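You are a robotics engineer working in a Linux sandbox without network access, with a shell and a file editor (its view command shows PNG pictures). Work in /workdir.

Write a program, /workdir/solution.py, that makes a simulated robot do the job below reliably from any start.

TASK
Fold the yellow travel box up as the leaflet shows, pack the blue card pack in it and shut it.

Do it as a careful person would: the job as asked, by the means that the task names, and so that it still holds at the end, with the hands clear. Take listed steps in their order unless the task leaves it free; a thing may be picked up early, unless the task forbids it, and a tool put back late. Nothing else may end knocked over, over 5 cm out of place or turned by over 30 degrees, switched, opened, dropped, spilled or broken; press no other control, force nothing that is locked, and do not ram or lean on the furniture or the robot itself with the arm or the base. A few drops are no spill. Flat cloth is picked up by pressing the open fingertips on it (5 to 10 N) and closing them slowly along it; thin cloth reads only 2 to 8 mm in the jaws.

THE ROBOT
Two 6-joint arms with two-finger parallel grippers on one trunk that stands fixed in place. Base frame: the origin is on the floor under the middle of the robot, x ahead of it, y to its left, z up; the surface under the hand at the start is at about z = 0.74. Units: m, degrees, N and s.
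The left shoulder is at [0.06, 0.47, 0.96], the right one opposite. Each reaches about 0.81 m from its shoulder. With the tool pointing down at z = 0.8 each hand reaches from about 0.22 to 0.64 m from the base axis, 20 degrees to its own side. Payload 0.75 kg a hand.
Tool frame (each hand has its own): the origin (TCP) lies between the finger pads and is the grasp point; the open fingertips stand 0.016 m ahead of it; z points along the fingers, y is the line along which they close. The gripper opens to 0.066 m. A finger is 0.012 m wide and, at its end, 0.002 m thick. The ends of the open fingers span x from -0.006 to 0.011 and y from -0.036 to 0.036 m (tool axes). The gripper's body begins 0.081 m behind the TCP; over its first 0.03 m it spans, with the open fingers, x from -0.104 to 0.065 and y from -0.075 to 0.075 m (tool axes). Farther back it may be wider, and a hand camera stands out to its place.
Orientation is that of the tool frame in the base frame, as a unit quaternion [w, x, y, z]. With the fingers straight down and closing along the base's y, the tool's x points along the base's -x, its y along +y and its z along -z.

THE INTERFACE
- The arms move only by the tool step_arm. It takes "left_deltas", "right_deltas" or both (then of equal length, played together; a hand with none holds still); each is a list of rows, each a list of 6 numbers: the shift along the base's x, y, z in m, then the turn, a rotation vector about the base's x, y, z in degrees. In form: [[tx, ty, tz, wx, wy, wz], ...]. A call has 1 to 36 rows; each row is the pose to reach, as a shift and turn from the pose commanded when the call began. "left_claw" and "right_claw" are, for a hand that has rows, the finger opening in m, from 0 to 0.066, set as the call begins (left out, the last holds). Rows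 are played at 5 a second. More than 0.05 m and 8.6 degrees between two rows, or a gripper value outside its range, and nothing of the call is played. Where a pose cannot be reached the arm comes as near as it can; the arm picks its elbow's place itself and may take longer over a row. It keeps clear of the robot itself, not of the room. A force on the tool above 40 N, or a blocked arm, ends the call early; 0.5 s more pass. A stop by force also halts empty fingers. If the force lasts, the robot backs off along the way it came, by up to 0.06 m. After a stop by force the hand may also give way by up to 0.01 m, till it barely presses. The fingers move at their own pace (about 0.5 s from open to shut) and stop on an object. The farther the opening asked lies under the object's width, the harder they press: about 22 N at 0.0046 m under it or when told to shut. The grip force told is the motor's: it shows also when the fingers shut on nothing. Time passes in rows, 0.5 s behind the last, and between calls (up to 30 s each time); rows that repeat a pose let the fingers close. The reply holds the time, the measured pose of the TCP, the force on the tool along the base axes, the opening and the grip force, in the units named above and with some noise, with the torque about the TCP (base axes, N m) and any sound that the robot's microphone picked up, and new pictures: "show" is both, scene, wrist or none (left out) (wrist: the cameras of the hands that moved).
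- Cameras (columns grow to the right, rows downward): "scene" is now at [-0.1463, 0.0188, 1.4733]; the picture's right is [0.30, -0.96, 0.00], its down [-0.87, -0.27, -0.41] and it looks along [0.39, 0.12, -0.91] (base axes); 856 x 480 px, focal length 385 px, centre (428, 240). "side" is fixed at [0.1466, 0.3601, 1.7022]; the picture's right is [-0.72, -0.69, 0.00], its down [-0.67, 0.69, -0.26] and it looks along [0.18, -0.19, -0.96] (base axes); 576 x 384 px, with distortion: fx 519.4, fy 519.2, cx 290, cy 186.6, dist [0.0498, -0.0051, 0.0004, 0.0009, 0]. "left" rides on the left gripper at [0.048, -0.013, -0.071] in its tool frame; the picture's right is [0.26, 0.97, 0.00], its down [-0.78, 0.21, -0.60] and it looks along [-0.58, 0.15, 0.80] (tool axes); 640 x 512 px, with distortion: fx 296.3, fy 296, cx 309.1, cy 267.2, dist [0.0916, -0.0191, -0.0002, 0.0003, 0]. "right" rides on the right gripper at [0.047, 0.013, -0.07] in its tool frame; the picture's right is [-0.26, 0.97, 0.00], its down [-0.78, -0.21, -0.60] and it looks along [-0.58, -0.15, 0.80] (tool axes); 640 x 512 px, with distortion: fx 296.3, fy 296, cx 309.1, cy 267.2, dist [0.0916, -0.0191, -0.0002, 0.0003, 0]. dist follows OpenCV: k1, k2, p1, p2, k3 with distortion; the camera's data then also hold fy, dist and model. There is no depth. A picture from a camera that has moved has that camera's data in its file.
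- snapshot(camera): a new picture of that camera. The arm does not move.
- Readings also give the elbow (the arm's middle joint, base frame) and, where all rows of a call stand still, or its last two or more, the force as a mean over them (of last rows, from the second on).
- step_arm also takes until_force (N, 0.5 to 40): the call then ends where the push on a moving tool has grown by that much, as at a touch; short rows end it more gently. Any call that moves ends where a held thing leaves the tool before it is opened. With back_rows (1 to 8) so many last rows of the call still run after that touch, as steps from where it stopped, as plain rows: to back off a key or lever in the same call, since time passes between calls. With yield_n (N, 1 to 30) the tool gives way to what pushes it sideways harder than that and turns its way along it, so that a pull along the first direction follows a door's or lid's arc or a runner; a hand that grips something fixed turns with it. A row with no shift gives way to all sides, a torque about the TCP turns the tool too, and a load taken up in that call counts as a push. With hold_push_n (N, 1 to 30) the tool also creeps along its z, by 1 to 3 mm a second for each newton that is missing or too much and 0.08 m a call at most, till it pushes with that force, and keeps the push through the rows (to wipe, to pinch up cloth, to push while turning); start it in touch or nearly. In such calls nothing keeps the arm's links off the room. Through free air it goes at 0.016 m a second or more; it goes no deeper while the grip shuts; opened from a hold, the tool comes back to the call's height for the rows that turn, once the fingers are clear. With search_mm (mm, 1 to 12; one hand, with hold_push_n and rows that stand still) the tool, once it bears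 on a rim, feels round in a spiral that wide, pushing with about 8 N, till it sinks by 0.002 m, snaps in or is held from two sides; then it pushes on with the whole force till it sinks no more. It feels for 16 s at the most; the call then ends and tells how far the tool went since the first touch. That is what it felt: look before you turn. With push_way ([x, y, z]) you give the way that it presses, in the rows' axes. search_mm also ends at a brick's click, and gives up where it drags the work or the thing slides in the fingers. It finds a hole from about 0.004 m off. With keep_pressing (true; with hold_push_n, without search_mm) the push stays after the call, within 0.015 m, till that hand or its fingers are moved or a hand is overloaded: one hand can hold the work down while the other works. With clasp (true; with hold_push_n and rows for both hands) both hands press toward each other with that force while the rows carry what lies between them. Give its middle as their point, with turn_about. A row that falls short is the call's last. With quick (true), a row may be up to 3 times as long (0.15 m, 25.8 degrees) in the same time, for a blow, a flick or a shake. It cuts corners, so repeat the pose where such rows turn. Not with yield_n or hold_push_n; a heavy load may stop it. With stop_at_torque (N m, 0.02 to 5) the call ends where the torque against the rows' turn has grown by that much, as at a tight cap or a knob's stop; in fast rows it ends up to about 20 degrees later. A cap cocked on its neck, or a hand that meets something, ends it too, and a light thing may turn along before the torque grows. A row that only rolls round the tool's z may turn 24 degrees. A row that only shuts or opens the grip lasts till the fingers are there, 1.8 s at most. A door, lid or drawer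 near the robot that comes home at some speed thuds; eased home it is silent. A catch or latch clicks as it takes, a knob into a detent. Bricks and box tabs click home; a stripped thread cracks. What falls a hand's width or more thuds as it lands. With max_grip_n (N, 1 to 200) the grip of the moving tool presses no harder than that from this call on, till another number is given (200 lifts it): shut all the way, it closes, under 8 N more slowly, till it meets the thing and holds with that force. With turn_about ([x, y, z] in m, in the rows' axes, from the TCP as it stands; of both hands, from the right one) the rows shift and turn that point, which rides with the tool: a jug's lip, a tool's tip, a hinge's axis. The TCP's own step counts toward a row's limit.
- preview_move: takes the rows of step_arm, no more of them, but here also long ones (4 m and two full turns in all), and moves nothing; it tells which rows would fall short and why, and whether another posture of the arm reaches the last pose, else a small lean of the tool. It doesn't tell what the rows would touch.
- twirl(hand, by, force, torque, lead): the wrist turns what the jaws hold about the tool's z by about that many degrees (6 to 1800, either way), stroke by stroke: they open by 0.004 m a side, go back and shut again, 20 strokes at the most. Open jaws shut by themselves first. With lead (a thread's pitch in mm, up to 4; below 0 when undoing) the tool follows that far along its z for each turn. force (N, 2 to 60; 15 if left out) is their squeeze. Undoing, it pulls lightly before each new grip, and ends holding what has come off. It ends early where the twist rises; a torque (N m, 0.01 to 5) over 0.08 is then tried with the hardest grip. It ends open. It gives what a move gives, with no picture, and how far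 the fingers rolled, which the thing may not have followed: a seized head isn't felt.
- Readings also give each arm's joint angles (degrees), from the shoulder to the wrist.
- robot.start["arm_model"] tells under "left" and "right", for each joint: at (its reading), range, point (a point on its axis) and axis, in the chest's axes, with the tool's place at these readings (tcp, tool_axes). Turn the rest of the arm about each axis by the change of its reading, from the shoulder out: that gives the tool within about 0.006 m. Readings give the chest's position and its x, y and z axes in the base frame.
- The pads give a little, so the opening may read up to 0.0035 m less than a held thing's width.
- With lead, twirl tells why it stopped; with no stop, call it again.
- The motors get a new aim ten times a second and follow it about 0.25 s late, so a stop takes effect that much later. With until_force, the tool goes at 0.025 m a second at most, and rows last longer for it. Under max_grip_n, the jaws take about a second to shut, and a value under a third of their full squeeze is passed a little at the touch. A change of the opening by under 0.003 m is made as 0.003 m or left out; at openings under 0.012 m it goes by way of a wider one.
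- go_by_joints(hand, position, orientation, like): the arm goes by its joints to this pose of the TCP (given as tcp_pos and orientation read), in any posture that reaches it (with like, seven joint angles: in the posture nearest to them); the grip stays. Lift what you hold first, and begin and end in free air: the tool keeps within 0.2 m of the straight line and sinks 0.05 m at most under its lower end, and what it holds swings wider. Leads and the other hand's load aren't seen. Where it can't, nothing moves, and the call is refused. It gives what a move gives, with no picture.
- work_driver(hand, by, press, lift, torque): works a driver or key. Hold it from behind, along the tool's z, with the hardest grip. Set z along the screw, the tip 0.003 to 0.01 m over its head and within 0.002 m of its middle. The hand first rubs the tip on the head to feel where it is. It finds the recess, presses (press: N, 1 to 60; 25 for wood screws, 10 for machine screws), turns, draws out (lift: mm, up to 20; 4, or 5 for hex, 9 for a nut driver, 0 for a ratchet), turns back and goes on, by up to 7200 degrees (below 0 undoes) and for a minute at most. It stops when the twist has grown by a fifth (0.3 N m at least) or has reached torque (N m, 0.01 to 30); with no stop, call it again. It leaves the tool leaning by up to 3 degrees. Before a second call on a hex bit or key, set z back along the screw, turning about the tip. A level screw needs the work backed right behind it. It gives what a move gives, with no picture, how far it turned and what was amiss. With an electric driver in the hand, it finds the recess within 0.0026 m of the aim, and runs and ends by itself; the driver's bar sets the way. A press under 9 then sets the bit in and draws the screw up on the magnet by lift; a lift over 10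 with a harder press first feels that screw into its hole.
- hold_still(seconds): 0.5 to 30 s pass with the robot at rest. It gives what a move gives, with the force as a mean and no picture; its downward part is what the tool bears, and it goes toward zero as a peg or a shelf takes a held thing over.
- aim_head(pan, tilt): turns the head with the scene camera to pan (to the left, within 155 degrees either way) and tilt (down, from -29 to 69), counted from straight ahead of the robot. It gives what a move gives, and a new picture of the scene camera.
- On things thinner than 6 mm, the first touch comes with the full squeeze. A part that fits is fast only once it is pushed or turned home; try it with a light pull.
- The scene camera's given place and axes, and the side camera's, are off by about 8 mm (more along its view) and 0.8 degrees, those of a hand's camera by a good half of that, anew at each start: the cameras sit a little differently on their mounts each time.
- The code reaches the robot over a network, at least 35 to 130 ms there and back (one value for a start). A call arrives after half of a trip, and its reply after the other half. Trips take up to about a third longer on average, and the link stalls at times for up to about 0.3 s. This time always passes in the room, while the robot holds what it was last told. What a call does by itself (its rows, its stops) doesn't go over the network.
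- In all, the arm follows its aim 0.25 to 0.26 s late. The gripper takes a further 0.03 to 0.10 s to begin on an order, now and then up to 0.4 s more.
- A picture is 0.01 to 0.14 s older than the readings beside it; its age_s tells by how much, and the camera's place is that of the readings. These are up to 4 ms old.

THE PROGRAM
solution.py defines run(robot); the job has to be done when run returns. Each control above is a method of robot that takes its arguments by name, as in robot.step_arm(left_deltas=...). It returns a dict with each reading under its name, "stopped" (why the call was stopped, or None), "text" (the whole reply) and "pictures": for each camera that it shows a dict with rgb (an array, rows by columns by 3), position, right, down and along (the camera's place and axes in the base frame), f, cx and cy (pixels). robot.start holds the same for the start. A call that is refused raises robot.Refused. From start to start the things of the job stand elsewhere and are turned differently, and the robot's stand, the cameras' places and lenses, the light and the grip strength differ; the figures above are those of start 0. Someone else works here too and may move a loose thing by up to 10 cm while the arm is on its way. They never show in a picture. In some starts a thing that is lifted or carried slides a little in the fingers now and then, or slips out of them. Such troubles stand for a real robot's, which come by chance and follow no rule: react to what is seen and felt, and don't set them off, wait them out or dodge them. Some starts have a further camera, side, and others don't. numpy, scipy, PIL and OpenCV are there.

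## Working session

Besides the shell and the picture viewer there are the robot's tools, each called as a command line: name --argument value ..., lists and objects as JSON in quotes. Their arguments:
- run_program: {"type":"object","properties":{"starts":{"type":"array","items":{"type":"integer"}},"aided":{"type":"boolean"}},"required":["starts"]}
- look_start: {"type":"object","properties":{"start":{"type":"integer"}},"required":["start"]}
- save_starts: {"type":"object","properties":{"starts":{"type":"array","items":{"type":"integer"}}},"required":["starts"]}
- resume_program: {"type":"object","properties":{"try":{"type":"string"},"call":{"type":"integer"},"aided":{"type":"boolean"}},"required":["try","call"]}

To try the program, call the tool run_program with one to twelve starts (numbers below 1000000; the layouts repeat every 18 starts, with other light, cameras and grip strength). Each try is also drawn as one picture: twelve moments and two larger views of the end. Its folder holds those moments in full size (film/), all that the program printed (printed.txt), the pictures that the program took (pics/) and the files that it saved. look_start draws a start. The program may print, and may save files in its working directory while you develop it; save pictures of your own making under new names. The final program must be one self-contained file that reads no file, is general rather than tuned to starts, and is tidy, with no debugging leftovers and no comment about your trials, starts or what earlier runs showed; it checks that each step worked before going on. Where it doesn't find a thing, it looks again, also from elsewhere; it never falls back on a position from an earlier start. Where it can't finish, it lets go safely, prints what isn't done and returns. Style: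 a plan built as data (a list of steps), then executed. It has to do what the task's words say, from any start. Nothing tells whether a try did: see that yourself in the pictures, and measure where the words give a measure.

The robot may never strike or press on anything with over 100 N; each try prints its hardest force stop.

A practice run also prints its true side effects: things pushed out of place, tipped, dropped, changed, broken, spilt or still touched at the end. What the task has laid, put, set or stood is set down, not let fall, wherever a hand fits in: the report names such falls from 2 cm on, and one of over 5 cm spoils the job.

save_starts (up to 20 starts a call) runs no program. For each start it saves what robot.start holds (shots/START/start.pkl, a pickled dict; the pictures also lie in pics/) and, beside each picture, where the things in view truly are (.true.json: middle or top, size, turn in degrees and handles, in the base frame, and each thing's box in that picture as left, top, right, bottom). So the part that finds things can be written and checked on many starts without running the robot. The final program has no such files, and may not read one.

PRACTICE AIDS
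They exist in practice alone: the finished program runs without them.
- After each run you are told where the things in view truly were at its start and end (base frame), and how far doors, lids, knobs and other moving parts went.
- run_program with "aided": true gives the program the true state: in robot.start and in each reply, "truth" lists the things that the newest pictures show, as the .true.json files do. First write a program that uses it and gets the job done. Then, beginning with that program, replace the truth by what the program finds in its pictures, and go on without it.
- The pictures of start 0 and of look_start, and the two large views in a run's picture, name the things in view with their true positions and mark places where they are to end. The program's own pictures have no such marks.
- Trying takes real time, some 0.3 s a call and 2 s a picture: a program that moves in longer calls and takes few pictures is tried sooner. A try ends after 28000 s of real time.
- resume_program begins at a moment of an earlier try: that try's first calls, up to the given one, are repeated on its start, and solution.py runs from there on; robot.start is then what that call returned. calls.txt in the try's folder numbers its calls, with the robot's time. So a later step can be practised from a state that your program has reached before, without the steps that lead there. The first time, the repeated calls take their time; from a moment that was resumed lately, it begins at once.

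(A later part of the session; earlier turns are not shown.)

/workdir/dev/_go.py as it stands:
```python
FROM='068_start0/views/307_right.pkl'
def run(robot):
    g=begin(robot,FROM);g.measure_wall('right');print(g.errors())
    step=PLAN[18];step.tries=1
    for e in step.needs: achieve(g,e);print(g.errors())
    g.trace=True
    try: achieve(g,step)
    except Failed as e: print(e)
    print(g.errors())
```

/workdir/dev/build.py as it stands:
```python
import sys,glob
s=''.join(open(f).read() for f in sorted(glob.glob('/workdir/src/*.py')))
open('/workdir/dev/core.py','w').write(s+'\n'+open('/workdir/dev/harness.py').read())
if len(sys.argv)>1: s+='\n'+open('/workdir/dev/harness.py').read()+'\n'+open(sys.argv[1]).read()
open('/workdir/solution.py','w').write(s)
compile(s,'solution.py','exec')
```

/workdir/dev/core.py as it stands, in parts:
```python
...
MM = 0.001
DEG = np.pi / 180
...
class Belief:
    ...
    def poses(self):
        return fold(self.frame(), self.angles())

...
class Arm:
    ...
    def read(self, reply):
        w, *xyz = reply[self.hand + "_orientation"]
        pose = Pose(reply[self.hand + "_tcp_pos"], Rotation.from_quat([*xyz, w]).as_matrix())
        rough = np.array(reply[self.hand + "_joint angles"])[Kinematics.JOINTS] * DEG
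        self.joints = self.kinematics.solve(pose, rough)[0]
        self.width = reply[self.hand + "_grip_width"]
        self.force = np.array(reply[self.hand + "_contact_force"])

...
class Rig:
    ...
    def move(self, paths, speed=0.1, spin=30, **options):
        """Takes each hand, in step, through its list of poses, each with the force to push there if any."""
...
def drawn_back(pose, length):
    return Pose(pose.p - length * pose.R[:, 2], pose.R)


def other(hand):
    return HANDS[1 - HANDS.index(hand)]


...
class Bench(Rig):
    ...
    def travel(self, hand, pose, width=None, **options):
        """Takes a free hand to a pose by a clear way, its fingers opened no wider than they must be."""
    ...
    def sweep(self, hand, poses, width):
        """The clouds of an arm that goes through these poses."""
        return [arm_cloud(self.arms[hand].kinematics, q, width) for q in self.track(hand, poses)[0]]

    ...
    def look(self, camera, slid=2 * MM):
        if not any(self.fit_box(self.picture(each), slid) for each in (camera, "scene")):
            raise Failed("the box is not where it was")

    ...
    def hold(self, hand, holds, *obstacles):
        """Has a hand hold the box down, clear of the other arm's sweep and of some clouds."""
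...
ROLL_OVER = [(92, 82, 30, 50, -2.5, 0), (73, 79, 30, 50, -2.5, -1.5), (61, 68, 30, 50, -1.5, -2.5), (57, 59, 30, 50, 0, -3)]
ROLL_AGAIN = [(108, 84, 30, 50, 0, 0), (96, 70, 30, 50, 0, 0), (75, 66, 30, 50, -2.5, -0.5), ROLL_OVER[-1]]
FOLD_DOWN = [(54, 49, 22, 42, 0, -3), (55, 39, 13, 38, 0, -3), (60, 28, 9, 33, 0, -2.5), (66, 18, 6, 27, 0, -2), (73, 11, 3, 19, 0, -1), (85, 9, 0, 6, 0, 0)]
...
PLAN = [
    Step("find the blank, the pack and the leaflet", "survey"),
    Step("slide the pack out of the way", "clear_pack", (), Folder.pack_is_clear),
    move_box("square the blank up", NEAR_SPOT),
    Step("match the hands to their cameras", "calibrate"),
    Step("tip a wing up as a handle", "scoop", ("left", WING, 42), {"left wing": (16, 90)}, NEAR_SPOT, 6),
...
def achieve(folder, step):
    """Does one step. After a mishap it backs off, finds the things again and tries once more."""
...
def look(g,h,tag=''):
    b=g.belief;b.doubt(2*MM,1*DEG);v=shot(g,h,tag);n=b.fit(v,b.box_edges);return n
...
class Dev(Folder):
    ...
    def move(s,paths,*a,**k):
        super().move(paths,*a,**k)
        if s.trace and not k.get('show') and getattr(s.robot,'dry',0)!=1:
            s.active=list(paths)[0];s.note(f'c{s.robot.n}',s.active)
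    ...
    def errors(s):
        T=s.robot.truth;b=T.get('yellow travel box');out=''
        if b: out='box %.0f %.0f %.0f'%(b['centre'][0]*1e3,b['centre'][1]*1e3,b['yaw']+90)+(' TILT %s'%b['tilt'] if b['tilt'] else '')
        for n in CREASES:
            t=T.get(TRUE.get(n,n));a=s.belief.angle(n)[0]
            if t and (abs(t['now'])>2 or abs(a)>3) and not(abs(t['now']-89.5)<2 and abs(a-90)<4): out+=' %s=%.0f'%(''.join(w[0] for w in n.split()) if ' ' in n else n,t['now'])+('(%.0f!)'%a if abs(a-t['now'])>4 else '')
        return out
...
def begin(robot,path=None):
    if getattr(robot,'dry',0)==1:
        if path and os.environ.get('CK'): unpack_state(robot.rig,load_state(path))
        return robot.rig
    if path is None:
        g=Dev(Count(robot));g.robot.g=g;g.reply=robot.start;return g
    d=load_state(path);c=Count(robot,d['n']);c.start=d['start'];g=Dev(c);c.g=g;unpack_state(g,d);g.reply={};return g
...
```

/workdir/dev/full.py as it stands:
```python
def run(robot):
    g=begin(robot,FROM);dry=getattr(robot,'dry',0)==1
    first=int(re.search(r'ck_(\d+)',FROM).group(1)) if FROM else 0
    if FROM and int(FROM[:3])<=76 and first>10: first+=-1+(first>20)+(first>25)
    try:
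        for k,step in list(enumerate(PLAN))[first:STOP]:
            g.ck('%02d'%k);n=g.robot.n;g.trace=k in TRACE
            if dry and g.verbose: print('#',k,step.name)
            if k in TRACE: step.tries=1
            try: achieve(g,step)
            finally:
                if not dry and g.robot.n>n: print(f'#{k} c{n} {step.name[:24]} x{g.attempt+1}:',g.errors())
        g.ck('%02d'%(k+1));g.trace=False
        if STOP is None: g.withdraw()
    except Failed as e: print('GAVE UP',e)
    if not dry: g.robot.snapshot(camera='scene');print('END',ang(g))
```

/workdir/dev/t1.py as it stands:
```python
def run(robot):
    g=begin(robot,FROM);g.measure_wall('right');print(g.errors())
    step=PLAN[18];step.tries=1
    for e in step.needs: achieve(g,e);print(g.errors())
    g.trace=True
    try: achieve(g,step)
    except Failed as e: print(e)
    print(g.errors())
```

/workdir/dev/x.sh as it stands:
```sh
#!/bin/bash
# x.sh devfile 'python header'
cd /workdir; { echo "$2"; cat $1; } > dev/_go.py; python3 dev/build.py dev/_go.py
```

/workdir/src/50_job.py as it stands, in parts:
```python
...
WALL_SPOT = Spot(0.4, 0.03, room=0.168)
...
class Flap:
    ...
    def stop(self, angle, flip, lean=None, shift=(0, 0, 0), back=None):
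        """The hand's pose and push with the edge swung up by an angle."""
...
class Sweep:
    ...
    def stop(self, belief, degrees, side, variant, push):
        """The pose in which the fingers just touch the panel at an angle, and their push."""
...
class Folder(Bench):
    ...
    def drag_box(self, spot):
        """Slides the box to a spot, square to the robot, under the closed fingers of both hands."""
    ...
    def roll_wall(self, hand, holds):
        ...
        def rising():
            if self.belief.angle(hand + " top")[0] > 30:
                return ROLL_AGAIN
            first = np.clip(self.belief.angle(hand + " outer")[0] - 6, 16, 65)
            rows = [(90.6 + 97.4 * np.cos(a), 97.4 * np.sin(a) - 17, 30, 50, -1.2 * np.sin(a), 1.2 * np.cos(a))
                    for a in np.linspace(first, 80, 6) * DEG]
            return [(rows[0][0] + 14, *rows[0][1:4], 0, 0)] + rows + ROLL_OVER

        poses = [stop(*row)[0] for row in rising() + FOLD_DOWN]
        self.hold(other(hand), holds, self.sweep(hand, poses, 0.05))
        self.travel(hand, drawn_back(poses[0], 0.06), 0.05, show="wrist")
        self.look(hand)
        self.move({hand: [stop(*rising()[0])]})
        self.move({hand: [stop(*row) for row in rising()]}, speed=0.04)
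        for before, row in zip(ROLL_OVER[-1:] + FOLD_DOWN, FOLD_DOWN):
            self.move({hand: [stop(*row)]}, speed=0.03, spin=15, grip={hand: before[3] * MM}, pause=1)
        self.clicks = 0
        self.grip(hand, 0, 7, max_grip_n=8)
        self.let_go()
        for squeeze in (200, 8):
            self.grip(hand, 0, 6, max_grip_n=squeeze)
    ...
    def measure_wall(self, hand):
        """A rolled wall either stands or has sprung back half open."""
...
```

```bash
cd /workdir; cat src/45_bench.py; grep -n "seen\|chosen\|\.lead\|matched" dev/harness.py dev/*.py | grep -v core.py | cut -c1-170 | head -30
```

```text
# ---------------------------------------------------------------- working at the table

HOLDING = 16


@dataclass
class Holds:
    """Places (mm) at which the box may be held down, the best first, and how far apart the fingers stand."""
    us: tuple
    vs: tuple
    span: float = 0

    def on(self, side):
        return replace(self, vs=tuple(side * v for v in self.vs))


def parking(hand):
    return Pose([0.3, 0.36 * SIDE[hand], 0.96], attitude(-30 * SIDE[hand]))


def pressing_attitudes(hand):
    """Ways to stand a hand on its fingertips, each with a cost."""
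    side = SIDE[hand]
    leans = [(0, 0)] + list(product((15, 24, 34, 45), (55, 90, 110, 135, 160)))
    return [(lean * 0.08 * MM + abs(heading + 45) * 0.01 * MM, attitude(heading * side, lean, toward * side))
            for (lean, toward), heading in product(leans, range(-180, 180, 30))]


class Bench(Rig):
    """The robot with what it knows of the things on the table."""

    def __init__(self, robot):
        super().__init__(robot)
        self.pack, self.packed, self.leaflet = None, False, np.zeros((0, 3))
        self.holder, self.held, self.attempt = None, None, 0

    def body(self, hand):
        return arm_cloud(self.arms[hand].kinematics, self.joints(hand), self.arms[hand].width)

    def crowds(self, hand, cloud, margin=AMPLE):
        return cKDTree(self.body(hand)).query(cloud, distance_upper_bound=margin)[0].min() < margin

    def meets(self, goal):
        return all(least <= self.belief.angle(crease)[0] <= most for crease, (least, most) in goal.items())

    def surroundings(self):
        heights = np.arange(0, 0.25, SPACING)[:, None, None]
        leaflet = (self.leaflet + heights * [0.15, 0, 1]).reshape(-1, 3)
        return np.vstack([ROBOT_PLATE, leaflet] + ([self.pack(surface(PACK))] if self.pack and not self.packed else []))

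    def box(self, changes=None, but=()):
        """The box's cloud, with some creases at other angles (degrees) than now."""
        angles = self.belief.angles() | {name: angle * DEG for name, angle in (changes or {}).items()}
        cloud = box_cloud(self.belief.frame(), angles, but)
        return np.vstack([cloud, self.belief.frame()(surface(PACK))]) if self.packed else cloud

    def track(self, hand, poses):
        """The joint angles along a list of poses, and the least ease on the way."""
        kinematics = self.arms[hand].kinematics
        q, miss = kinematics.posture(poses[0])
        route = [q]
        for pose in poses[1:]:
            q, more = kinematics.solve(pose, q)
            route, miss = route + [q], max(miss, more)
        return route, min(map(kinematics.ease, route)) if miss < 0.5 * MM else -1

    def choose(self, hand, ways, width, room, least=6 * MM, tips=False, ample=AMPLE):
        """Of ways (cost, poses, result), the result of the one that is best in reach and in the clear."""
        best, choice, least = -np.inf, None, least * 0.6 ** self.attempt
        for cost, poses, result in sorted(ways, key=lambda way: way[0]):
            if ample - cost <= best:
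                break
            clear = min(ample, *(room.clearance(pose(gripper_cloud(round(width, 2), tips))) for pose in poses))
            if clear < least or clear - cost <= best:
                continue
            route, ease = self.track(hand, poses)
            if ease < 0:
                continue
            clear = min(ample, *(room.clearance(arm_cloud(self.arms[hand].kinematics, q, width, tips)) for q in route))
            score = clear - cost - 0.6 * MM * max(0, 15 - ease / DEG)
            if clear >= least and score > best:
                best, choice, self.chosen = score, result, (clear, cost, ease / DEG)
        if choice is None:
            raise NoRoom(f"the {hand} hand has no room to work")
        return choice

    def grip(self, hand, width, pause=3, **options):
        """Opens or shuts the fingers where the hand is."""
        self.move({hand: [(self.aim(hand), self.arms[hand].push)]}, grip={hand: width}, pause=pause, **options)

    def travel(self, hand, pose, width=None, **options):
        """Takes a free hand to a pose by a clear way, its fingers opened no wider than they must be."""
        arm = self.arms[hand]
        width = arm.width if width is None else width
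        narrow = min(width, arm.width)
        room = Room(self.surroundings(), self.box(), self.body(other(hand)))
        start, (goal, miss) = self.joints(hand), arm.kinematics.posture(pose)
        if miss > 2 * MM:
            raise Failed(f"the {hand} hand cannot reach {pose.p.round(3)}")
        if self.crowds(other(hand), arm_cloud(arm.kinematics, goal, width), 5 * MM):
            raise Failed(f"the {other(hand)} hand is in the way")
        ends = [(arm.kinematics.pose(q).p, room.clearance(arm_cloud(arm.kinematics, q, narrow)) - 2 * MM) for q in (start, goal)]

        def spare(q):
            """The room at some joint angles beyond what is wanted there: less of it near the way's ends."""
            place = arm.kinematics.pose(q).p
            wanted = min(18 * MM, *(clear + 0.15 * np.linalg.norm(place - end) for end, clear in ends))
            return room.clearance(arm_cloud(arm.kinematics, q, narrow)) / max(wanted, 1 * MM)

        def exits(q):
            here = arm.kinematics.pose(q)
            ways = [[], [drawn_back(here, 0.05)], [raised(here, 0.06)], [raised(here, 0.13)]]
            ways += [[first, Pose(first.p + [-0.02, 0.1 * SIDE[hand], 0.03], first.R)] for first in ways[1] + ways[2]]
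            ways += [way + [parking(hand)] for way in ways[:4]]
            tracks = [[q] + [arm.kinematics.posture(stop)[0] for stop in way] for way in ways]
            return [track for track in tracks if np.abs(np.diff(track[:2], axis=0)).sum() < 3 or len(track) == 2]

        def length(stops):
            return (np.abs(np.diff(stops, axis=0)) * [3, 3, 3, 1, 1, 1]).max(1).sum() + 0.05 * len(stops)

        @lru_cache
        def leg(a, b):
            steps = np.linspace(a, b, 2 + int(length([a, b]) / (5 * DEG)))
            return steps, min(map(spare, steps))

        best = (-np.inf, None)
        for stops in sorted((a + b[::-1] for a, b in product(exits(start), exits(goal))), key=length):
            legs = [leg(tuple(a), tuple(b)) for a, b in zip(stops, stops[1:])]
            clear = min(clear for _, clear in legs)
            if clear > best[0]:
                best = (clear, np.vstack([steps for steps, _ in legs]))
            if clear >= 1:
                break
        if best[0] < 0.5:
            raise Failed(f"the {hand} hand has no clear way")
        if width < arm.width - 3 * MM:
            self.grip(hand, width, 1)
        more = arm.adrift or width > narrow + 3 * MM
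        self.swing(hand, best[1], **({} if more else options))
        if arm.adrift:
            self.jump(hand, arm.command, like=self.reply[hand + "_joint angles"])
        if more:
            self.move({hand: [pose]}, grip={hand: width}, pause=2, **options)

    def sweep(self, hand, poses, width):
        """The clouds of an arm that goes through these poses."""
        return [arm_cloud(self.arms[hand].kinematics, q, width) for q in self.track(hand, poses)[0]]

    def on_box(self, pose, force=(0, 0, 0)):
        """A stop given in the box's frame."""
        frame = self.belief.frame()
        return frame @ pose, frame.R @ force

    def picture(self, camera):
        fresh = camera in self.reply.get("pictures", {})
        return self.view(camera, self.reply if fresh else None)

    def fit_box(self, view, slid=2 * MM):
        """Fits the box to a picture, allowing for ever larger slides. Tells whether it fits."""
        belief = self.belief
        before, best = (belief.x, belief.P), None
        for spread, crept in ((slid, 1.2 * DEG), (slid + 4 * MM, 3 * DEG), (slid + 12 * MM, 6 * DEG)):
            belief.x, belief.P = before[0].copy(), before[1].copy()
            belief.doubt(spread, crept)
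            agree = belief.fit(view, belief.box_edges)
            if best is None or agree.sum() > 1.15 * best[0].sum() + 5:
                best = (agree, belief.x, belief.P)
            if best[0].sum() > 0.8 * len(best[0]):
                break
        fits = best[0].sum() >= 0.45 * len(best[0]) - 5
        belief.x, belief.P = best[1:] if fits else before
        self.seen = (best[0].sum(), best[0].sum() / max(1, len(best[0])))
        return fits

    def look(self, camera, slid=2 * MM):
        if not any(self.fit_box(self.picture(each), slid) for each in (camera, "scene")):
            raise Failed("the box is not where it was")

    def viewpoints(self, hand, crease):
        """Cameras that show a crease's panel: as they stand, and then the hand's from above and from the side."""
        yield hand
        yield "scene"
        for leans, towards in (((10, 25), (90, 135, 180)), ((50, 40), (90, 65, 115))):
            middle, ways = self.belief.poses()[crease](PANELS[crease].middle()), []
            for (k, lean), (j, toward), heading, away in product(enumerate(leans), enumerate(towards), range(-180, 180, 45), (0.08, 0.12)):
                pose = drawn_back(hand_at(middle, attitude(heading, lean, toward * SIDE[hand])), away)
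                ways.append(((k + j + 50 * away) * MM + 0.01 * abs(self.aim(hand).gap(pose)[1]), [pose], pose))
            try:
                room = Room(self.surroundings(), self.box(), arm=[self.body(other(hand))])
                self.travel(hand, self.choose(hand, ways, WIDE_OPEN, room, 15 * MM, True), WIDE_OPEN, show="wrist")
            except Failed:
                continue
            yield hand

    def measure(self, hand, crease, expected):
        """Finds a crease's angle afresh, from more pictures until they leave no doubt."""
        belief, degrees = self.belief, np.arange(-46 if crease == "lid" else -2, 130, 2.0)
        support, fits = -np.minimum(((degrees - expected) / 12) ** 2, 3), False
        belief.expect(crease, expected, 6)
        for camera in self.viewpoints(hand, crease):
            view, before = self.picture(camera), (belief.x.copy(), belief.P.copy())
            fitted = self.fit_box(view)
            support += belief.support(view, crease, degrees)
            peak = degrees[support.argmax()]
            if abs(peak - belief.angle(crease)[0]) > 4:
                belief.x, belief.P = before
                belief.expect(crease, peak, 3)
                fitted = self.fit_box(view)
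            fits |= fitted
            self.lead = (camera, peak, support.max() - support[np.abs(degrees - peak) > 10].max())
            if fitted and support.max() > support[np.abs(degrees - peak) > 10].max() + 8:
                break
        if not fits:
            raise Failed("the box is not where it was")

    def scenes(self):
        """Pictures of the table from the head, turned in several ways."""
        for pan, tilt in ((5, 55), (25, 50), (-20, 50)):
            self.take(self.robot.aim_head(pan=pan, tilt=tilt))
            yield self.picture("scene")

    def locate_box(self, headings):
        """Finds the box anywhere on the table, and the leaflet beyond it. Returns the picture that shows them."""
        for view in self.scenes():
            for tried in (headings, np.arange(-6, 7, 2)):
                score, *place = find_box(self.belief, view, self.belief.heading() + tried)
                if score > 0.25:
                    self.belief.place(*place, 10 * MM, 2 * DEG)
            if score > 0.25 and self.fit_box(view):
                return view
        raise Failed("the box is not to be seen")

    def locate_pack(self, camera):
        """Finds the pack with a camera or, failing that, from the head. Tells whether it lay where it was thought to."""
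        def views():
            yield self.picture(camera)
            for hand in HANDS:
                self.park(hand)
            yield from self.scenes()

        for k, view in enumerate(views()):
            score, pose = find_pack(self.belief, view)
            if score > 0.7:
                before, self.pack = self.pack, pose
                return k == 0 and before is not None and before.gap(pose)[0] < 0.03
        raise Failed("the pack is not to be seen")

    def withdraw(self):
        """Gets both hands off the box, whatever they were doing, and parks them."""
        self.holder = None
        for hand, arm in self.arms.items():
            if self.crowds(hand, np.vstack([self.box(), self.belief.frame()(PANEL_CLOUDS["floor"])]), 0.03) or self.aim(hand).p[2] < TABLE_Z + 0.05:
                self.move({hand: [self.tool(hand)]}, grip={hand: max(arm.width, 0.014)}, pause=2, max_grip_n=200)
                for way_out in (drawn_back, raised):
                    with suppress(Failed):
                        self.move({hand: [way_out(self.aim(hand), 0.06)]}, speed=0.05)
                        break
        for hand in HANDS:
            try:
                self.park(hand)
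            except Failed:
                with suppress(Failed):
                    self.move({hand: [raised(self.aim(hand), 0.08)]})
                self.jump(hand, parking(hand))

    def let_go(self):
        """Lifts the hand that holds the box down."""
        hand, self.holder = self.holder, None
        if hand:
            here = self.aim(hand)
            self.move({hand: [raised(here, 2 * MM), drawn_back(raised(here, 12 * MM), 15 * MM)]}, speed=0.06)

    def park(self, hand):
        if self.holder == hand:
            self.let_go()
        if self.aim(hand).gap(parking(hand))[0] > 0.03:
            self.travel(hand, parking(hand))

    def holding(self, hand, spot):
        return self.holder == hand and np.allclose(spot.p, self.held.p) and np.allclose(spot.R, self.held.R)

    def pick_hold(self, hand, holds, arm, *clouds):
        """The best of some ways to press the box down that is clear of the other arm and of some clouds."""
        frame, ways = self.belief.frame(), []
        for (u, v), (cost, R) in product(product(holds.us, holds.vs), pressing_attitudes(hand)):
            if not holds.span or abs(R[2, 1]) < 0.01:
                spot = hand_at(np.array([u, v, 1]) * MM, R)
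                cost += (0.1 * abs(u - holds.us[0]) + 0.2 * abs(v - holds.vs[0]) - 5 * self.holding(hand, spot)) * MM
                ways.append((cost, [frame @ spot, frame @ drawn_back(spot, 20 * MM)], spot))
        return self.choose(hand, ways, holds.span, Room(self.surroundings(), self.box(), *clouds, arm=arm), ample=12 * MM)

    def press_down(self, hand, spot):
        self.move({hand: [self.on_box(drawn_back(spot, 8 * MM)), self.on_box(spot, -7 * Z)]}, speed=0.04)
        self.move({hand: [(self.tool(hand), -HOLDING * Z)]})
        self.holder, self.held = hand, spot

    def hold(self, hand, holds, *obstacles):
        """Has a hand hold the box down, clear of the other arm's sweep and of some clouds."""
        spot = self.pick_hold(hand, holds, *obstacles)
        if self.holding(hand, spot):
            return
        self.let_go()
        poses = [self.belief.frame() @ each for each in (spot, drawn_back(spot, 20 * MM))]
        if self.crowds(other(hand), np.vstack(self.sweep(hand, poses, holds.span))):
            self.park(other(hand))
        self.travel(hand, poses[1], holds.span, show="wrist")
        self.look(hand)
        self.press_down(hand, spot)
dev/harness.py:9:    for q in getattr(view,'matched',[]):
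dev/harness.py:119:        print(f"   c{s.robot.n} {crease}: exp {expected:.0f} got {a:.0f} true {t['now'] if t else -99:.0f} (calls {s.robot.n-n} {s.lead[0]} lead {s.lea
dev/harness.py:122:        if not r or s.seen[1]<.55: print(f'   c{s.robot.n} fit {view.camera} {s.seen[0]} {s.seen[1]:.2f}','' if r else 'LOST')
dev/harness.py:156:            print('  chose',hand,'clear %.0f cost %.1f ease %.0f'%(s.chosen[0]*1e3,s.chosen[1]*1e3,s.chosen[2]),t)
dev/f2.py:13:            g.follow(rows);rec={h:[a.kinematics.solve(a.command,a.joints)[0],a.lead.copy(),a.kinematics.gravity(a.aim),a.aim,a.joints,a.force] for h,a in g.a
dev/harness.py:9:    for q in getattr(view,'matched',[]):
dev/harness.py:119:        print(f"   c{s.robot.n} {crease}: exp {expected:.0f} got {a:.0f} true {t['now'] if t else -99:.0f} (calls {s.robot.n-n} {s.lead[0]} lead {s.lea
dev/harness.py:122:        if not r or s.seen[1]<.55: print(f'   c{s.robot.n} fit {view.camera} {s.seen[0]} {s.seen[1]:.2f}','' if r else 'LOST')
dev/harness.py:156:            print('  chose',hand,'clear %.0f cost %.1f ease %.0f'%(s.chosen[0]*1e3,s.chosen[1]*1e3,s.chosen[2]),t)
dev/reg.py:19:        if not abs(a-t)<4 or g.lead[2]<8: print(d[5:],n,cr,'exp',e,'old',got,'new %.0f'%a,'true',t,len(used),'/',len(vs),'lead %.0f'%g.lead[2])
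dev/replay.py:18:        if not quiet: print(n,v.camera[0],fresh,g.seen[0],'%.2f'%g.seen[1],'' if ok else 'LOST',' '.join('%s%+.0f'%(''.join(w[0] for w in c.split()) if '
dev/scan.py:18:        print(fn[-24:],'sh %.2f n%d'%(sh,g.seen[0]),out,'t %.1f %.1f'%(t1-t,time.time()-t1))
dev/shares.py:9:        g,v=load_view(fn);x,P=g.belief.x.copy(),g.belief.P.copy();Folder.fit_box(g,v);good.append((g.seen[1],n,g.seen[0]))
dev/shares.py:11:            a=rng.uniform(0,6.3);g.belief.x,g.belief.P=x,P;g.belief.x[30:32]+=rng.uniform(.04,.1)*np.array([np.cos(a),np.sin(a)]);v.robot=None;r=Folder.f
dev/t4.py:6:    px,grid,seen=table_map(v,v.stated,TABLE_Z,.004)
dev/t5.py:13:    px,grid,seen=table_map(v,v.stated,TABLE_Z,.004)
dev/vw.py:16:    print(os.path.basename(fn),g.errors(),'seen',getattr(g,'seen',None))
```

```bash
cd /workdir; cp -r src src_v4; grep -n "matched" src/*; python3 - <<'E'
import sys
sys.path.insert(0,'/workdir/dev');from sub import *
import inspect,sub as S;print(inspect.getsource(S))
E
sed -n 100,175p dev/harness.py; cat dev/go.sh; cat dev/odd.sh
```

```text
src/30_vision.py:324:        view.matched = pixels[agree]
def sub(fn,a,b,n=1):
    fn='/workdir/'+fn;s=open(fn).read();assert a in s,(fn,a);open(fn,'w').write(s.replace(a,b,n))
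def between(fn,a,b,new):
    fn='/workdir/'+fn;s=open(fn).read();i=s.index(a);j=s.index(b,i+1) if b else len(s);open(fn,'w').write(s[:i]+new+s[j:])

        for k,v in a.items(): setattr(g.arms[h],k,dec(v))
    for k,v in d['own'].items(): setattr(g,k,dec(v))
class Dev(Folder):
    verbose=False;active='left';trace=False
    def move(s,paths,*a,**k):
        super().move(paths,*a,**k)
        if s.trace and not k.get('show') and getattr(s.robot,'dry',0)!=1:
            s.active=list(paths)[0];s.note(f'c{s.robot.n}',s.active)
    def follow(s,rows,**k):
        n=len(next(iter(rows.values())));step=globals().get('FINE',0)
        if not(s.trace and step and n>step*1.5 and any(np.any(r[-1][1]) for r in rows.values())): return super().follow(rows,**k)
        cuts=np.linspace(0,n,round(n/step)+1).astype(int)
        for a,b in zip(cuts,cuts[1:]):
            super().follow({h:r[a:b] for h,r in rows.items()},**(k if b==n else {q:w for q,w in k.items() if q not in('show','pause')}))
            if b<n: s.note(f'c{s.robot.n}.',[h for h in rows if h!=s.holder][0])
    def measure(s,hand,crease,expected):
        n=s.robot.n;super().measure(hand,crease,expected)
        if getattr(s.robot,'dry',0)==1: return
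        t=s.robot.truth.get(TRUE.get(crease,crease));a=s.belief.angle(crease)[0]
        print(f"   c{s.robot.n} {crease}: exp {expected:.0f} got {a:.0f} true {t['now'] if t else -99:.0f} (calls {s.robot.n-n} {s.lead[0]} lead {s.lead[2]:.0f})"+(' WRONG' if t and abs(a-t['now'])>7 else ''))
    def fit_box(s,view,*a):
        r=super().fit_box(view,*a)
        if not r or s.seen[1]<.55: print(f'   c{s.robot.n} fit {view.camera} {s.seen[0]} {s.seen[1]:.2f}','' if r else 'LOST')
        return r
    def locate_pack(s,cam):
        r=super().locate_pack(cam);t=s.robot.truth.get('blue card pack')
        if t and (not r or np.linalg.norm(s.pack.p[:2]-t['centre'][:2])>.02): print(f'   c{s.robot.n} pack',cam,r,(s.pack.p[:2]*1e3).round(),t['centre'])
        return r
    def errors(s):
        T=s.robot.truth;b=T.get('yellow travel box');out=''
        if b: out='box %.0f %.0f %.0f'%(b['centre'][0]*1e3,b['centre'][1]*1e3,b['yaw']+90)+(' TILT %s'%b['tilt'] if b['tilt'] else '')
        for n in CREASES:
            t=T.get(TRUE.get(n,n));a=s.belief.angle(n)[0]
            if t and (abs(t['now'])>2 or abs(a)>3) and not(abs(t['now']-89.5)<2 and abs(a-90)<4): out+=' %s=%.0f'%(''.join(w[0] for w in n.split()) if ' ' in n else n,t['now'])+('(%.0f!)'%a if abs(a-t['now'])>4 else '')
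        return out
    def view(s,camera,reply=None):
        reply=reply or s.robot.snapshot(camera=camera);v=super().view(camera,reply)
        if getattr(s.robot,'dry',0)!=1:
            os.makedirs('views',exist_ok=True);pickle.dump(dict(camera=camera,picture=reply['pictures'][camera],state=pack_state(s),truth=s.robot.truth),open(f'views/{s.robot.n:03d}_{camera}.pkl','wb'))
        return v
    def ck(s,name):
        if getattr(s.robot,'dry',0)==1: return
        pickle.dump(pack_state(s),open(f'ck_{name}.pkl','wb'));
    def choose(s,hand,*a,**k):
        r=super().choose(hand,*a,**k)
        if s.verbose:
            t=''
            if isinstance(r,Pose):
                z=-r.R[:,2];t='tip %s lean %.0f to %.0f cube %.0f'%((r([TIP_X,0,TIP_Z])*1e3).round(),np.arccos(min(1,z[2]))/DEG,np.arctan2(z[1],z[0])/DEG,np.arctan2(r.R[1,0],r.R[0,0])/DEG)
            if isinstance(r,tuple) and isinstance(r[0],np.ndarray):
                z=-r[1][:,2];t='lean %.0f to %.0f cube %.0f %s'%(np.arccos(min(1,z[2]))/DEG,np.arctan2(z[1],z[0])/DEG,np.arctan2(r[1][1,0],r[1][0,0])/DEG,r[0])
            elif isinstance(r,tuple) and isinstance(r[0],Pose) and isinstance(r[1],list): t='along %s x %s'%(r[0].R[:,2],r[0].R[:,0])
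            elif isinstance(r,tuple) and isinstance(r[0],Pose):
                r0=r[0];z=-r0.R[:,2];t='tip %s lean %.0f to %.0f cube %.0f %s'%((r0([TIP_X,0,TIP_Z])*1e3).round(),np.arccos(min(1,z[2]))/DEG,np.arctan2(z[1],z[0])/DEG,np.arctan2(r0.R[1,0],r0.R[0,0])/DEG,'stays'*r[1])
            elif isinstance(r,tuple) and isinstance(r[0],tuple): t=r[0]
            elif isinstance(r,tuple): t=[x for x in r if isinstance(x,(int,float))]
            print('  chose',hand,'clear %.0f cost %.1f ease %.0f'%(s.chosen[0]*1e3,s.chosen[1]*1e3,s.chosen[2]),t)
        return r
    def truths(s):
        "true angles into the belief"
        for n in CREASES:
            t=s.robot.truth.get(TRUE.get(n,n))
            if t: s.belief.expect(n,t['now'],1.5)
    def note(s,tag,cam=None):
        if getattr(s.robot,'dry',0)==1: return
        h=cam if cam in HANDS else other(s.holder) if s.holder else s.active;v=s.view(cam or h);a=s.arms[h];f=s.belief.frame().R.T@a.force
        T=s.robot.truth;now={n:round(t['now']) for n,t in T.items() if 'now' in t};old=TRACED.copy();TRACED.update(now);b=T.get('yellow travel box')
        print(f'[{len(SHOTS)}] {tag} {h[0]}: tip',lowtip(s,h).round(),'f',f.round(),'w%.0f'%(a.width*1e3),('| hold %s %s'%(lowtip(s,s.holder).round(),(s.belief.frame().R.T@s.arms[s.holder].force).round()) if s.holder and s.holder!=h else ''),'box %.0f %.0f %.0f t%s'%(b['centre'][0]*1e3,b['centre'][1]*1e3,b['yaw']+90,b['tilt']) if b else '',' '.join('%s=%d'%(''.join(w[0] for w in n.split()) if ' ' in n else n,v) for n,v in sorted(now.items()) if old.get(n,0)!=v))
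        im=(255*(v.rgb/255.)**.7).astype(np.uint8)
        if v.camera=='scene':
            c=v.project(v.stated,s.belief.frame()([0.02,0,.06])).astype(int);x0=np.clip(c[0]-100,0,im.shape[1]-200);y0=np.clip(c[1]-80,0,im.shape[0]-160);im=cv2.resize(im[y0:y0+160,x0:x0+200],(400,320),interpolation=cv2.INTER_CUBIC)
        else: im=cv2.resize(im[::-1,::-1],(400,320),interpolation=cv2.INTER_AREA)
        im=im.copy();cv2.putText(im,f'{len(SHOTS)} {tag}',(5,16),0,.55,(255,255,255),1);SHOTS.append(im);sheet(SHOTS,'sheet.png',4)
TRUE={'tuck':'tuck flap'}
def begin(robot,path=None):
    if getattr(robot,'dry',0)==1:
#!/bin/bash
# go.sh [checkpoint|-] [stop step|None] [trace steps]
cd /workdir
F="None"; [ -n "$1" ] && [ "$1" != "-" ] && F="'$1'"
{ echo "FINE=${FINE:-0};FROM=$F;STOP=${2:-None};TRACE=[${3}]"; cat dev/full.py; } > dev/_go.py
python3 dev/build.py dev/_go.py
[ "$F" != "None" ] && python3 -c "import pickle;d=pickle.load(open('runs/$1','rb'));print('resume at call',d['n'])"
exit 0
#!/bin/bash
# odd lines of runs
for d in "$@"; do echo "== $d"; grep -E "LOST|WRONG|Trying|STOPPED|GAVE|KEY| x[2-9]|heard|TILT|Stopped|Error" $d/printed.txt | grep -v "heard click, click$" | cut -c1-${W:-170}; done
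```

```bash
cd /workdir; python3 - <<'E'
import sys
sys.path.insert(0,'/workdir/dev');from sub import *
sub('src/30_vision.py',"view.matched = pixels[agree]","view.matched = pixels[agree]  #DEV")
sub('src/45_bench.py',"best, choice, self.chosen = score, result, (clear, cost, ease / DEG)","best, choice = score, result\n                self.chosen = (clear, cost, ease / DEG)  #DEV")
sub('src/45_bench.py',"best[0].sum() / max(1, len(best[0])))\n","best[0].sum() / max(1, len(best[0])))  #DEV\n")
sub('src/45_bench.py',"support[np.abs(degrees - peak) > 10].max())\n","support[np.abs(degrees - peak) > 10].max())  #DEV\n")
sub('src/50_job.py',"ROLL_AGAIN = [(108, 84, 30, 50, 0, 0), (96, 70, 30, 50, 0, 0), (75, 66, 30, 50, -2.5, -0.5), ROLL_OVER[-1]]",
"ROLL_AGAIN = [(116, 68, 45, 50, 0, 0), (98, 63, 45, 50, 0, 0), (78, 63, 45, 50, -1.5, 0), (60, 62, 42, 50, -2.5, 0), ROLL_OVER[-1]]")
open('dev/build.py','w').write('''import sys,glob
s=''.join(open(f).read() for f in sorted(glob.glob('/workdir/src/*.py')))
open('/workdir/dev/core.py','w').write(s+'\\n'+open('/workdir/dev/harness.py').read())
if len(sys.argv)>1: s+='\\n'+open('/workdir/dev/harness.py').read()+'\\n'+open(sys.argv[1]).read()
else: s=''.join(l for l in s.splitlines(True) if not l.rstrip().endswith('#DEV'))
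open('/workdir/solution.py','w').write(s)
compile(s,'solution.py','exec')
''')
E
dev/x.sh dev/t1.py "FROM='068_start0/views/307_right.pkl'"
```

```text
(no output)
```

resume_program --try "068_start0" --call 307 --aided true

```text
start 0: the program ran to its end; ended at 1057 s after 45 calls; force stops 0; side effects: travel box is still touched; travel box right side is still touched; picture: runs/084_start0/film.png
truly, at the start (base frame, m): yellow travel box middle [0.264, 0.224, 0.741], turned -117.0 degrees; blue card pack middle [0.315, -0.048, 0.752], turned -65.0 degrees; yellow travel box inside top [0.267, 0.222, 0.742], turned -117.0 degrees; yellow travel box right back ear middle [0.281, 0.088, 0.741], turned to 0.0 degrees (shut 90.0, open 0.0); yellow travel box right lid wing middle [0.36, 0.061, 0.741], turned to 0.0 degrees (shut 90.0, open 0.0); yellow travel box right inner wall middle [0.187, 0.077, 0.741], turned to 0.0 degrees (shut 90.0, open 0.0); yellow travel box right wall top middle [0.199, 0.099, 0.741], turned to 0.0 degrees (shut 90.0, open 0.0); yellow travel box right outer wall middle [0.211, 0.122, 0.741], turned to 0.0 degrees (shut 90.0, open 0.0); yellow travel box back wall middle [0.334, 0.187, 0.741], turned to -0.0 degrees (shut 90.0, open 0.0); yellow travel box lid middle [0.404, 0.151, 0.741], turned to -0.0 degrees (shut 90.0, open 0.0); yellow travel box left inner wall middle [0.34, 0.371, 0.741], turned to 0.0 degrees (shut 90.0, open 0.0); yellow travel box left wall top middle [0.328, 0.348, 0.741], turned to 0.0 degrees (shut 90.0, open 0.0); yellow travel box tuck flap middle [0.471, 0.116, 0.741], turned to -0.0 degrees (shut 90.0, open 0.0); yellow travel box left front ear middle [0.246,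 0.36, 0.741], turned to -0.0 degrees (shut 90.0, open 0.0); yellow travel box left outer wall middle [0.316, 0.325, 0.741], turned to -0.0 degrees (shut 90.0, open 0.0); yellow travel box left back ear middle [0.385, 0.288, 0.741], turned to 0.0 degrees (shut 90.0, open 0.0)
truly, at the end (base frame, m): yellow travel box middle [0.358, 0.032, 0.741], turned -102.0 degrees; blue card pack middle [0.425, -0.294, 0.752], turned -65.0 degrees; yellow travel box inside top [0.361, 0.031, 0.742], turned -102.0 degrees; yellow travel box right front ear middle [0.306, -0.049, 0.765], turned to 87.8 degrees (shut 90.0, open 0.0); yellow travel box right inner wall middle [0.341, -0.048, 0.792], turned to 42.8 degrees (shut 90.0, open 0.0); yellow travel box right wall top middle [0.336, -0.071, 0.787], turned to 59.1 degrees (shut 90.0, open 0.0); yellow travel box right outer wall middle [0.337, -0.065, 0.763], turned to 70.1 degrees (shut 90.0, open 0.0); yellow travel box left front ear middle [0.343, 0.127, 0.765], turned to 84.4 degrees (shut 90.0, open 0.0); yellow travel box front wall middle [0.3, 0.044, 0.764], turned to 84.2 degrees (shut 90.0, open 0.0); yellow travel box left back ear middle [0.41, 0.11, 0.766], turned to 91.3 degrees (shut 90.0, open 0.0); yellow travel box left outer wall middle [0.381, 0.144, 0.741], turned to 0.6 degrees (shut 90.0, open 0.0); yellow travel box back wall middle [0.415, 0.019, 0.764], turned to 83.1 degrees (shut 90.0, open 0.0); yellow travel box left wall top middle [0.387, 0.169, 0.742], turned to 0.7 degrees (shut 90.0, open 0.0); yellow travel box right lid wing middle [0.411, -0.082, 0.843], turned to 0.1 degrees (shut 90.0, open 0.0); yellow travel box left inner wall middle [0.392, 0.194, 0.742], turned to 0.6 degrees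 (shut 90.0, open 0.0); yellow travel box lid middle [0.431, 0.016, 0.841], turned to -7.9 degrees (shut 90.0, open 0.0)
truly, parts that move: yellow travel box right back ear turns from 90 (shut) to 0 (open) degrees: 0 at the start, 0 to 88.6 on the way, 88.6 at the end; yellow travel box right lid wing turns from 90 (shut) to 0 (open) degrees: 0 at the start, 0 to 0.1 on the way, 0.1 at the end; yellow travel box right inner wall turns from 90 (shut) to 0 (open) degrees: 0 at the start, 0 to 43 on the way, 42.8 at the end; yellow travel box right wall top turns from 90 (shut) to 0 (open) degrees: 0 at the start, 0 to 59.1 on the way, 59.1 at the end; yellow travel box right outer wall turns from 90 (shut) to 0 (open) degrees: 0 at the start, 0 to 70.1 on the way, 70.1 at the end; yellow travel box back wall turns from 90 (shut) to 0 (open) degrees: -0 at the start, -0 to 83.2 on the way, 83.1 at the end; yellow travel box lid turns from 90 (shut) to 0 (open) degrees: -0 at the start, -8.4 to -0 on the way, -7.9 at the end; yellow travel box left inner wall turns from 90 (shut) to 0 (open) degrees: 0 at the start, 0 to 0.6 on the way, 0.6 at the end
   c308 fit right 78 0.34 LOST
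   c308 fit right 49 0.27 LOST
   c311 fit right 62 0.45 
   c311 fit right 118 0.51 
   c311 right outer: exp 90 got 49 true 51 (calls 4 right lead 27)
   c311 right outer: exp 51 got 50 true 51 (calls 0 right lead 75)
box 356 34 -12 front=84 back=83(88!) lid=-8(-13!) lfe=84(94!) lbe=91(98!) lw=13 ro=51 rt=58 ri=43(49!)
Trying to set the front wall upright: the right hand has no room to work.
   c316 front: exp 83 got 85 true 84 (calls 1 left lead 8)
Trying to set the front wall upright: the right hand has no room to work.
Going on, though the robot could not quite set the front wall upright.
box 356 34 -12 front=84 lfe=84 lw=13 ro=51 rt=58 ri=43(50!)
   c322 fit left 39 0.53 
Trying to lean the lid back: the right hand has no room to work.
   c326 lid: exp -8 got -7 true -99 (calls 2 scene lead 101)
   c328 back: exp 83 got 83 true -99 (calls 2 scene lead 139)
   c330 fit left 28 0.38 
Trying to lean the lid back: the right hand has no room to work.
   c334 lid: exp -6 got -6 true -99 (calls 2 scene lead 106)
   c336 back: exp 82 got 82 true -99 (calls 2 scene lead 147)
   c338 fit left 29 0.40 
Trying to lean the lid back: the right hand has no room to work.
Going on, though the robot could not quite lean the lid back.
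box 356 34 -12 front=84 lfe=84 lw=13 ro=51 rt=58(54!) ri=43(51!)
[0] c343 l: tip [-24.  37.   1.] f [-5.  5. 16.] w0  box 357 32 -12 t0 back=83 front=84 lbe=91 lfe=84 li=1 lo=1 lt=1 lw=13 lid=-8 rfe=88 ri=43 ro=50 rt=58
[1] c345 l: tip [-24.  37.   1.] f [ 1. -3. 16.] w0  box 358 31 -12 t0 
[2] c347 r: tip [  17. -405.  205.] f [ 1.  0. -0.] w50 | hold [-24.  37.   1.] [ 2. -3. 15.] box 358 31 -12 t0 
[3] c350 r: tip [ -30. -154.   33.] f [-1. -2.  2.] w50 | hold [-25.  38.   1.] [ 1. -3. 16.] box 358 32 -12 t0 
  KEY 352 right hand out of reach, approached as far as the arm can row 10 (row 10: the arm can't take that pose from this posture; short by 0.007 m and 5.0 degrees)
Trying to fold the right inner wall over the ears: a move was cut short: right hand out of reach, approached as far as the arm can.
the robot could not fold the right inner wall over the ears
box 358 32 -12 front=84 back=83 lid=-8 lfe=84 ro=50 rt=58(54!) ri=43(51!)
```

```bash
cd /workdir; python3 - <<'E'
import sys
sys.path.insert(0,'/workdir/dev');from sub import *
sub('src/50_job.py',"ROLL_AGAIN = [(116, 68, 45, 50, 0, 0), (98, 63, 45, 50, 0, 0), (78, 63, 45, 50, -1.5, 0), (60, 62, 42, 50, -2.5, 0), ROLL_OVER[-1]]",
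"ROLL_AGAIN = [(100, 68, 32, 66, 0, 0), (85, 63, 32, 66, 0, 0), (62, 62, 32, 66, -1, 0), (47, 64, 30, 66, -2.5, 0)]")
sub('src/50_job.py',"""        self.hold(other(hand), holds, self.sweep(hand, poses, 0.05))
        self.travel(hand, drawn_back(poses[0], 0.06), 0.05, show="wrist")
        self.look(hand)
        self.move({hand: [stop(*rising()[0])]})""","""        opening = rising()[0][3] * MM
        self.hold(other(hand), holds, self.sweep(hand, poses, opening))
        self.travel(hand, drawn_back(poses[0], 0.06), opening, show="wrist")
        self.look(hand)
        self.move({hand: [stop(*rising()[0])]})""")
open('dev/t1.py','w').write('''def run(robot):
    g=begin(robot,FROM);g.measure_wall('right');print(g.errors())
    step=PLAN[18];step.tries=1
    g.drag_box(WALL_SPOT);print(g.errors())
    g.trace=True
    try: achieve(g,step)
    except Failed as e: print(e)
    print(g.errors())
''')
E
dev/x.sh dev/t1.py "FROM='068_start0/views/307_right.pkl'"
```

```text
(no output)
```

resume_program --try "068_start0" --call 307 --aided true

```text
start 0: the program crashed; ended at 990 s after 6 calls; force stops 0; side effects: none; picture: runs/085_start0/film.png
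truly, at the start (base frame, m): yellow travel box middle [0.264, 0.224, 0.741], turned -117.0 degrees; blue card pack middle [0.315, -0.048, 0.752], turned -65.0 degrees; yellow travel box inside top [0.267, 0.222, 0.742], turned -117.0 degrees; yellow travel box right back ear middle [0.281, 0.088, 0.741], turned to 0.0 degrees (shut 90.0, open 0.0); yellow travel box right lid wing middle [0.36, 0.061, 0.741], turned to 0.0 degrees (shut 90.0, open 0.0); yellow travel box right inner wall middle [0.187, 0.077, 0.741], turned to 0.0 degrees (shut 90.0, open 0.0); yellow travel box right wall top middle [0.199, 0.099, 0.741], turned to 0.0 degrees (shut 90.0, open 0.0); yellow travel box right outer wall middle [0.211, 0.122, 0.741], turned to 0.0 degrees (shut 90.0, open 0.0); yellow travel box back wall middle [0.334, 0.187, 0.741], turned to -0.0 degrees (shut 90.0, open 0.0); yellow travel box lid middle [0.404, 0.151, 0.741], turned to -0.0 degrees (shut 90.0, open 0.0); yellow travel box left inner wall middle [0.34, 0.371, 0.741], turned to 0.0 degrees (shut 90.0, open 0.0); yellow travel box left wall top middle [0.328, 0.348, 0.741], turned to 0.0 degrees (shut 90.0, open 0.0); yellow travel box tuck flap middle [0.471, 0.116, 0.741], turned to -0.0 degrees (shut 90.0, open 0.0); yellow travel box left front ear middle [0.246, 0.36, 0.741], turned to -0.0 degrees (shut 90.0, open 0.0); yellow travel box left outer wall middle [0.316, 0.325, 0.741], turned to -0.0 degrees (shut 90.0, open 0.0); yellow travel box left back ear middle [0.385, 0.288, 0.741], turned to 0.0 degrees (shut 90.0, open 0.0)
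truly, at the end (base frame, m): yellow travel box middle [0.356, 0.034, 0.741], turned -102.0 degrees; blue card pack middle [0.425, -0.294, 0.752], turned -65.0 degrees; yellow travel box inside top [0.36, 0.033, 0.742], turned -102.0 degrees; yellow travel box left inner wall middle [0.391, 0.196, 0.742], turned to 0.6 degrees (shut 90.0, open 0.0); yellow travel box left wall top middle [0.386, 0.171, 0.742], turned to 0.7 degrees (shut 90.0, open 0.0); yellow travel box left outer wall middle [0.38, 0.145, 0.741], turned to 0.6 degrees (shut 90.0, open 0.0); yellow travel box left front ear middle [0.342, 0.129, 0.765], turned to 84.4 degrees (shut 90.0, open 0.0); yellow travel box left back ear middle [0.408, 0.112, 0.766], turned to 91.4 degrees (shut 90.0, open 0.0); yellow travel box left lid wing middle [0.448, 0.116, 0.844], turned to 13.2 degrees (shut 90.0, open 0.0); yellow travel box front wall middle [0.299, 0.046, 0.764], turned to 84.2 degrees (shut 90.0, open 0.0); yellow travel box back wall middle [0.414, 0.021, 0.764], turned to 83.2 degrees (shut 90.0, open 0.0); yellow travel box lid middle [0.43, 0.018, 0.841], turned to -7.9 degrees (shut 90.0, open 0.0); yellow travel box tuck flap middle [0.449, 0.014, 0.914], turned to 0.2 degrees (shut 90.0, open 0.0); yellow travel box right front ear middle [0.304, -0.047, 0.765], turned to 87.8 degrees (shut 90.0, open 0.0); yellow travel box right inner wall middle [0.336, -0.063, 0.793], turned to 42.8 degrees (shut 90.0, open 0.0); yellow travel box right outer wall middle [0.334, -0.07, 0.759], turned to 50.7 degrees (shut 90.0, open 0.0)
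truly, parts that move: yellow travel box right back ear turns from 90 (shut) to 0 (open) degrees: 0 at the start, 0 to 0 on the way, 0 at the end; yellow travel box right lid wing turns from 90 (shut) to 0 (open) degrees: 0 at the start, 0 to 0.1 on the way, 0.1 at the end; yellow travel box right inner wall turns from 90 (shut) to 0 (open) degrees: 0 at the start, 0 to 43 on the way, 42.8 at the end; yellow travel box right wall top turns from 90 (shut) to 0 (open) degrees: 0 at the start, 0 to 59 on the way, 58.3 at the end; yellow travel box right outer wall turns from 90 (shut) to 0 (open) degrees: 0 at the start, 0 to 53.7 on the way, 50.7 at the end; yellow travel box back wall turns from 90 (shut) to 0 (open) degrees: -0 at the start, -0 to 83.2 on the way, 83.2 at the end; yellow travel box lid turns from 90 (shut) to 0 (open) degrees: -0 at the start, -8.4 to -0 on the way, -7.9 at the end; yellow travel box left inner wall turns from 90 (shut) to 0 (open) degrees: 0 at the start, 0 to 0.6 on the way, 0.6 at the end
   c308 fit right 78 0.34 LOST
   c308 fit right 49 0.27 LOST
   c311 fit right 58 0.29 LOST
   c311 fit right 115 0.48 
   c311 right outer: exp 90 got 52 true 51 (calls 4 right lead 40)
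   c311 right outer: exp 51 got 51 true 51 (calls 0 right lead 80)
box 356 34 -12 front=84 back=83(87!) lid=-8(-16!) lfe=84(94!) lbe=91(98!) lw=13 ro=51 rt=58 ri=43(48!)
   c313 fit left 31 0.42 
Traceback (most recent call last):
  File "solution.py", line 2271, in run
    g.drag_box(WALL_SPOT);print(g.errors())
    ~~~~~~~~~~^^^^^^^^^^^
  File "solution.py", line 1496, in drag_box
    grips[hand] = self.choose(hand, ways, 0, room)
                  ~~~~~~~~~~~^^^^^^^^^^^^^^^^^^^^^
  File "solution.py", line 2203, in choose
    r=super().choose(hand,*a,**k)
  File "solution.py", line 1062, in choose
    raise NoRoom(f"the {hand} hand has no room to work")
<run_path>.NoRoom: the right hand has no room to work
```

```bash
cd /workdir; sed -i '/drag_box/d' dev/t1.py; dev/x.sh dev/t1.py "FROM='068_start0/views/307_right.pkl'"
```

```text
(no output)
```

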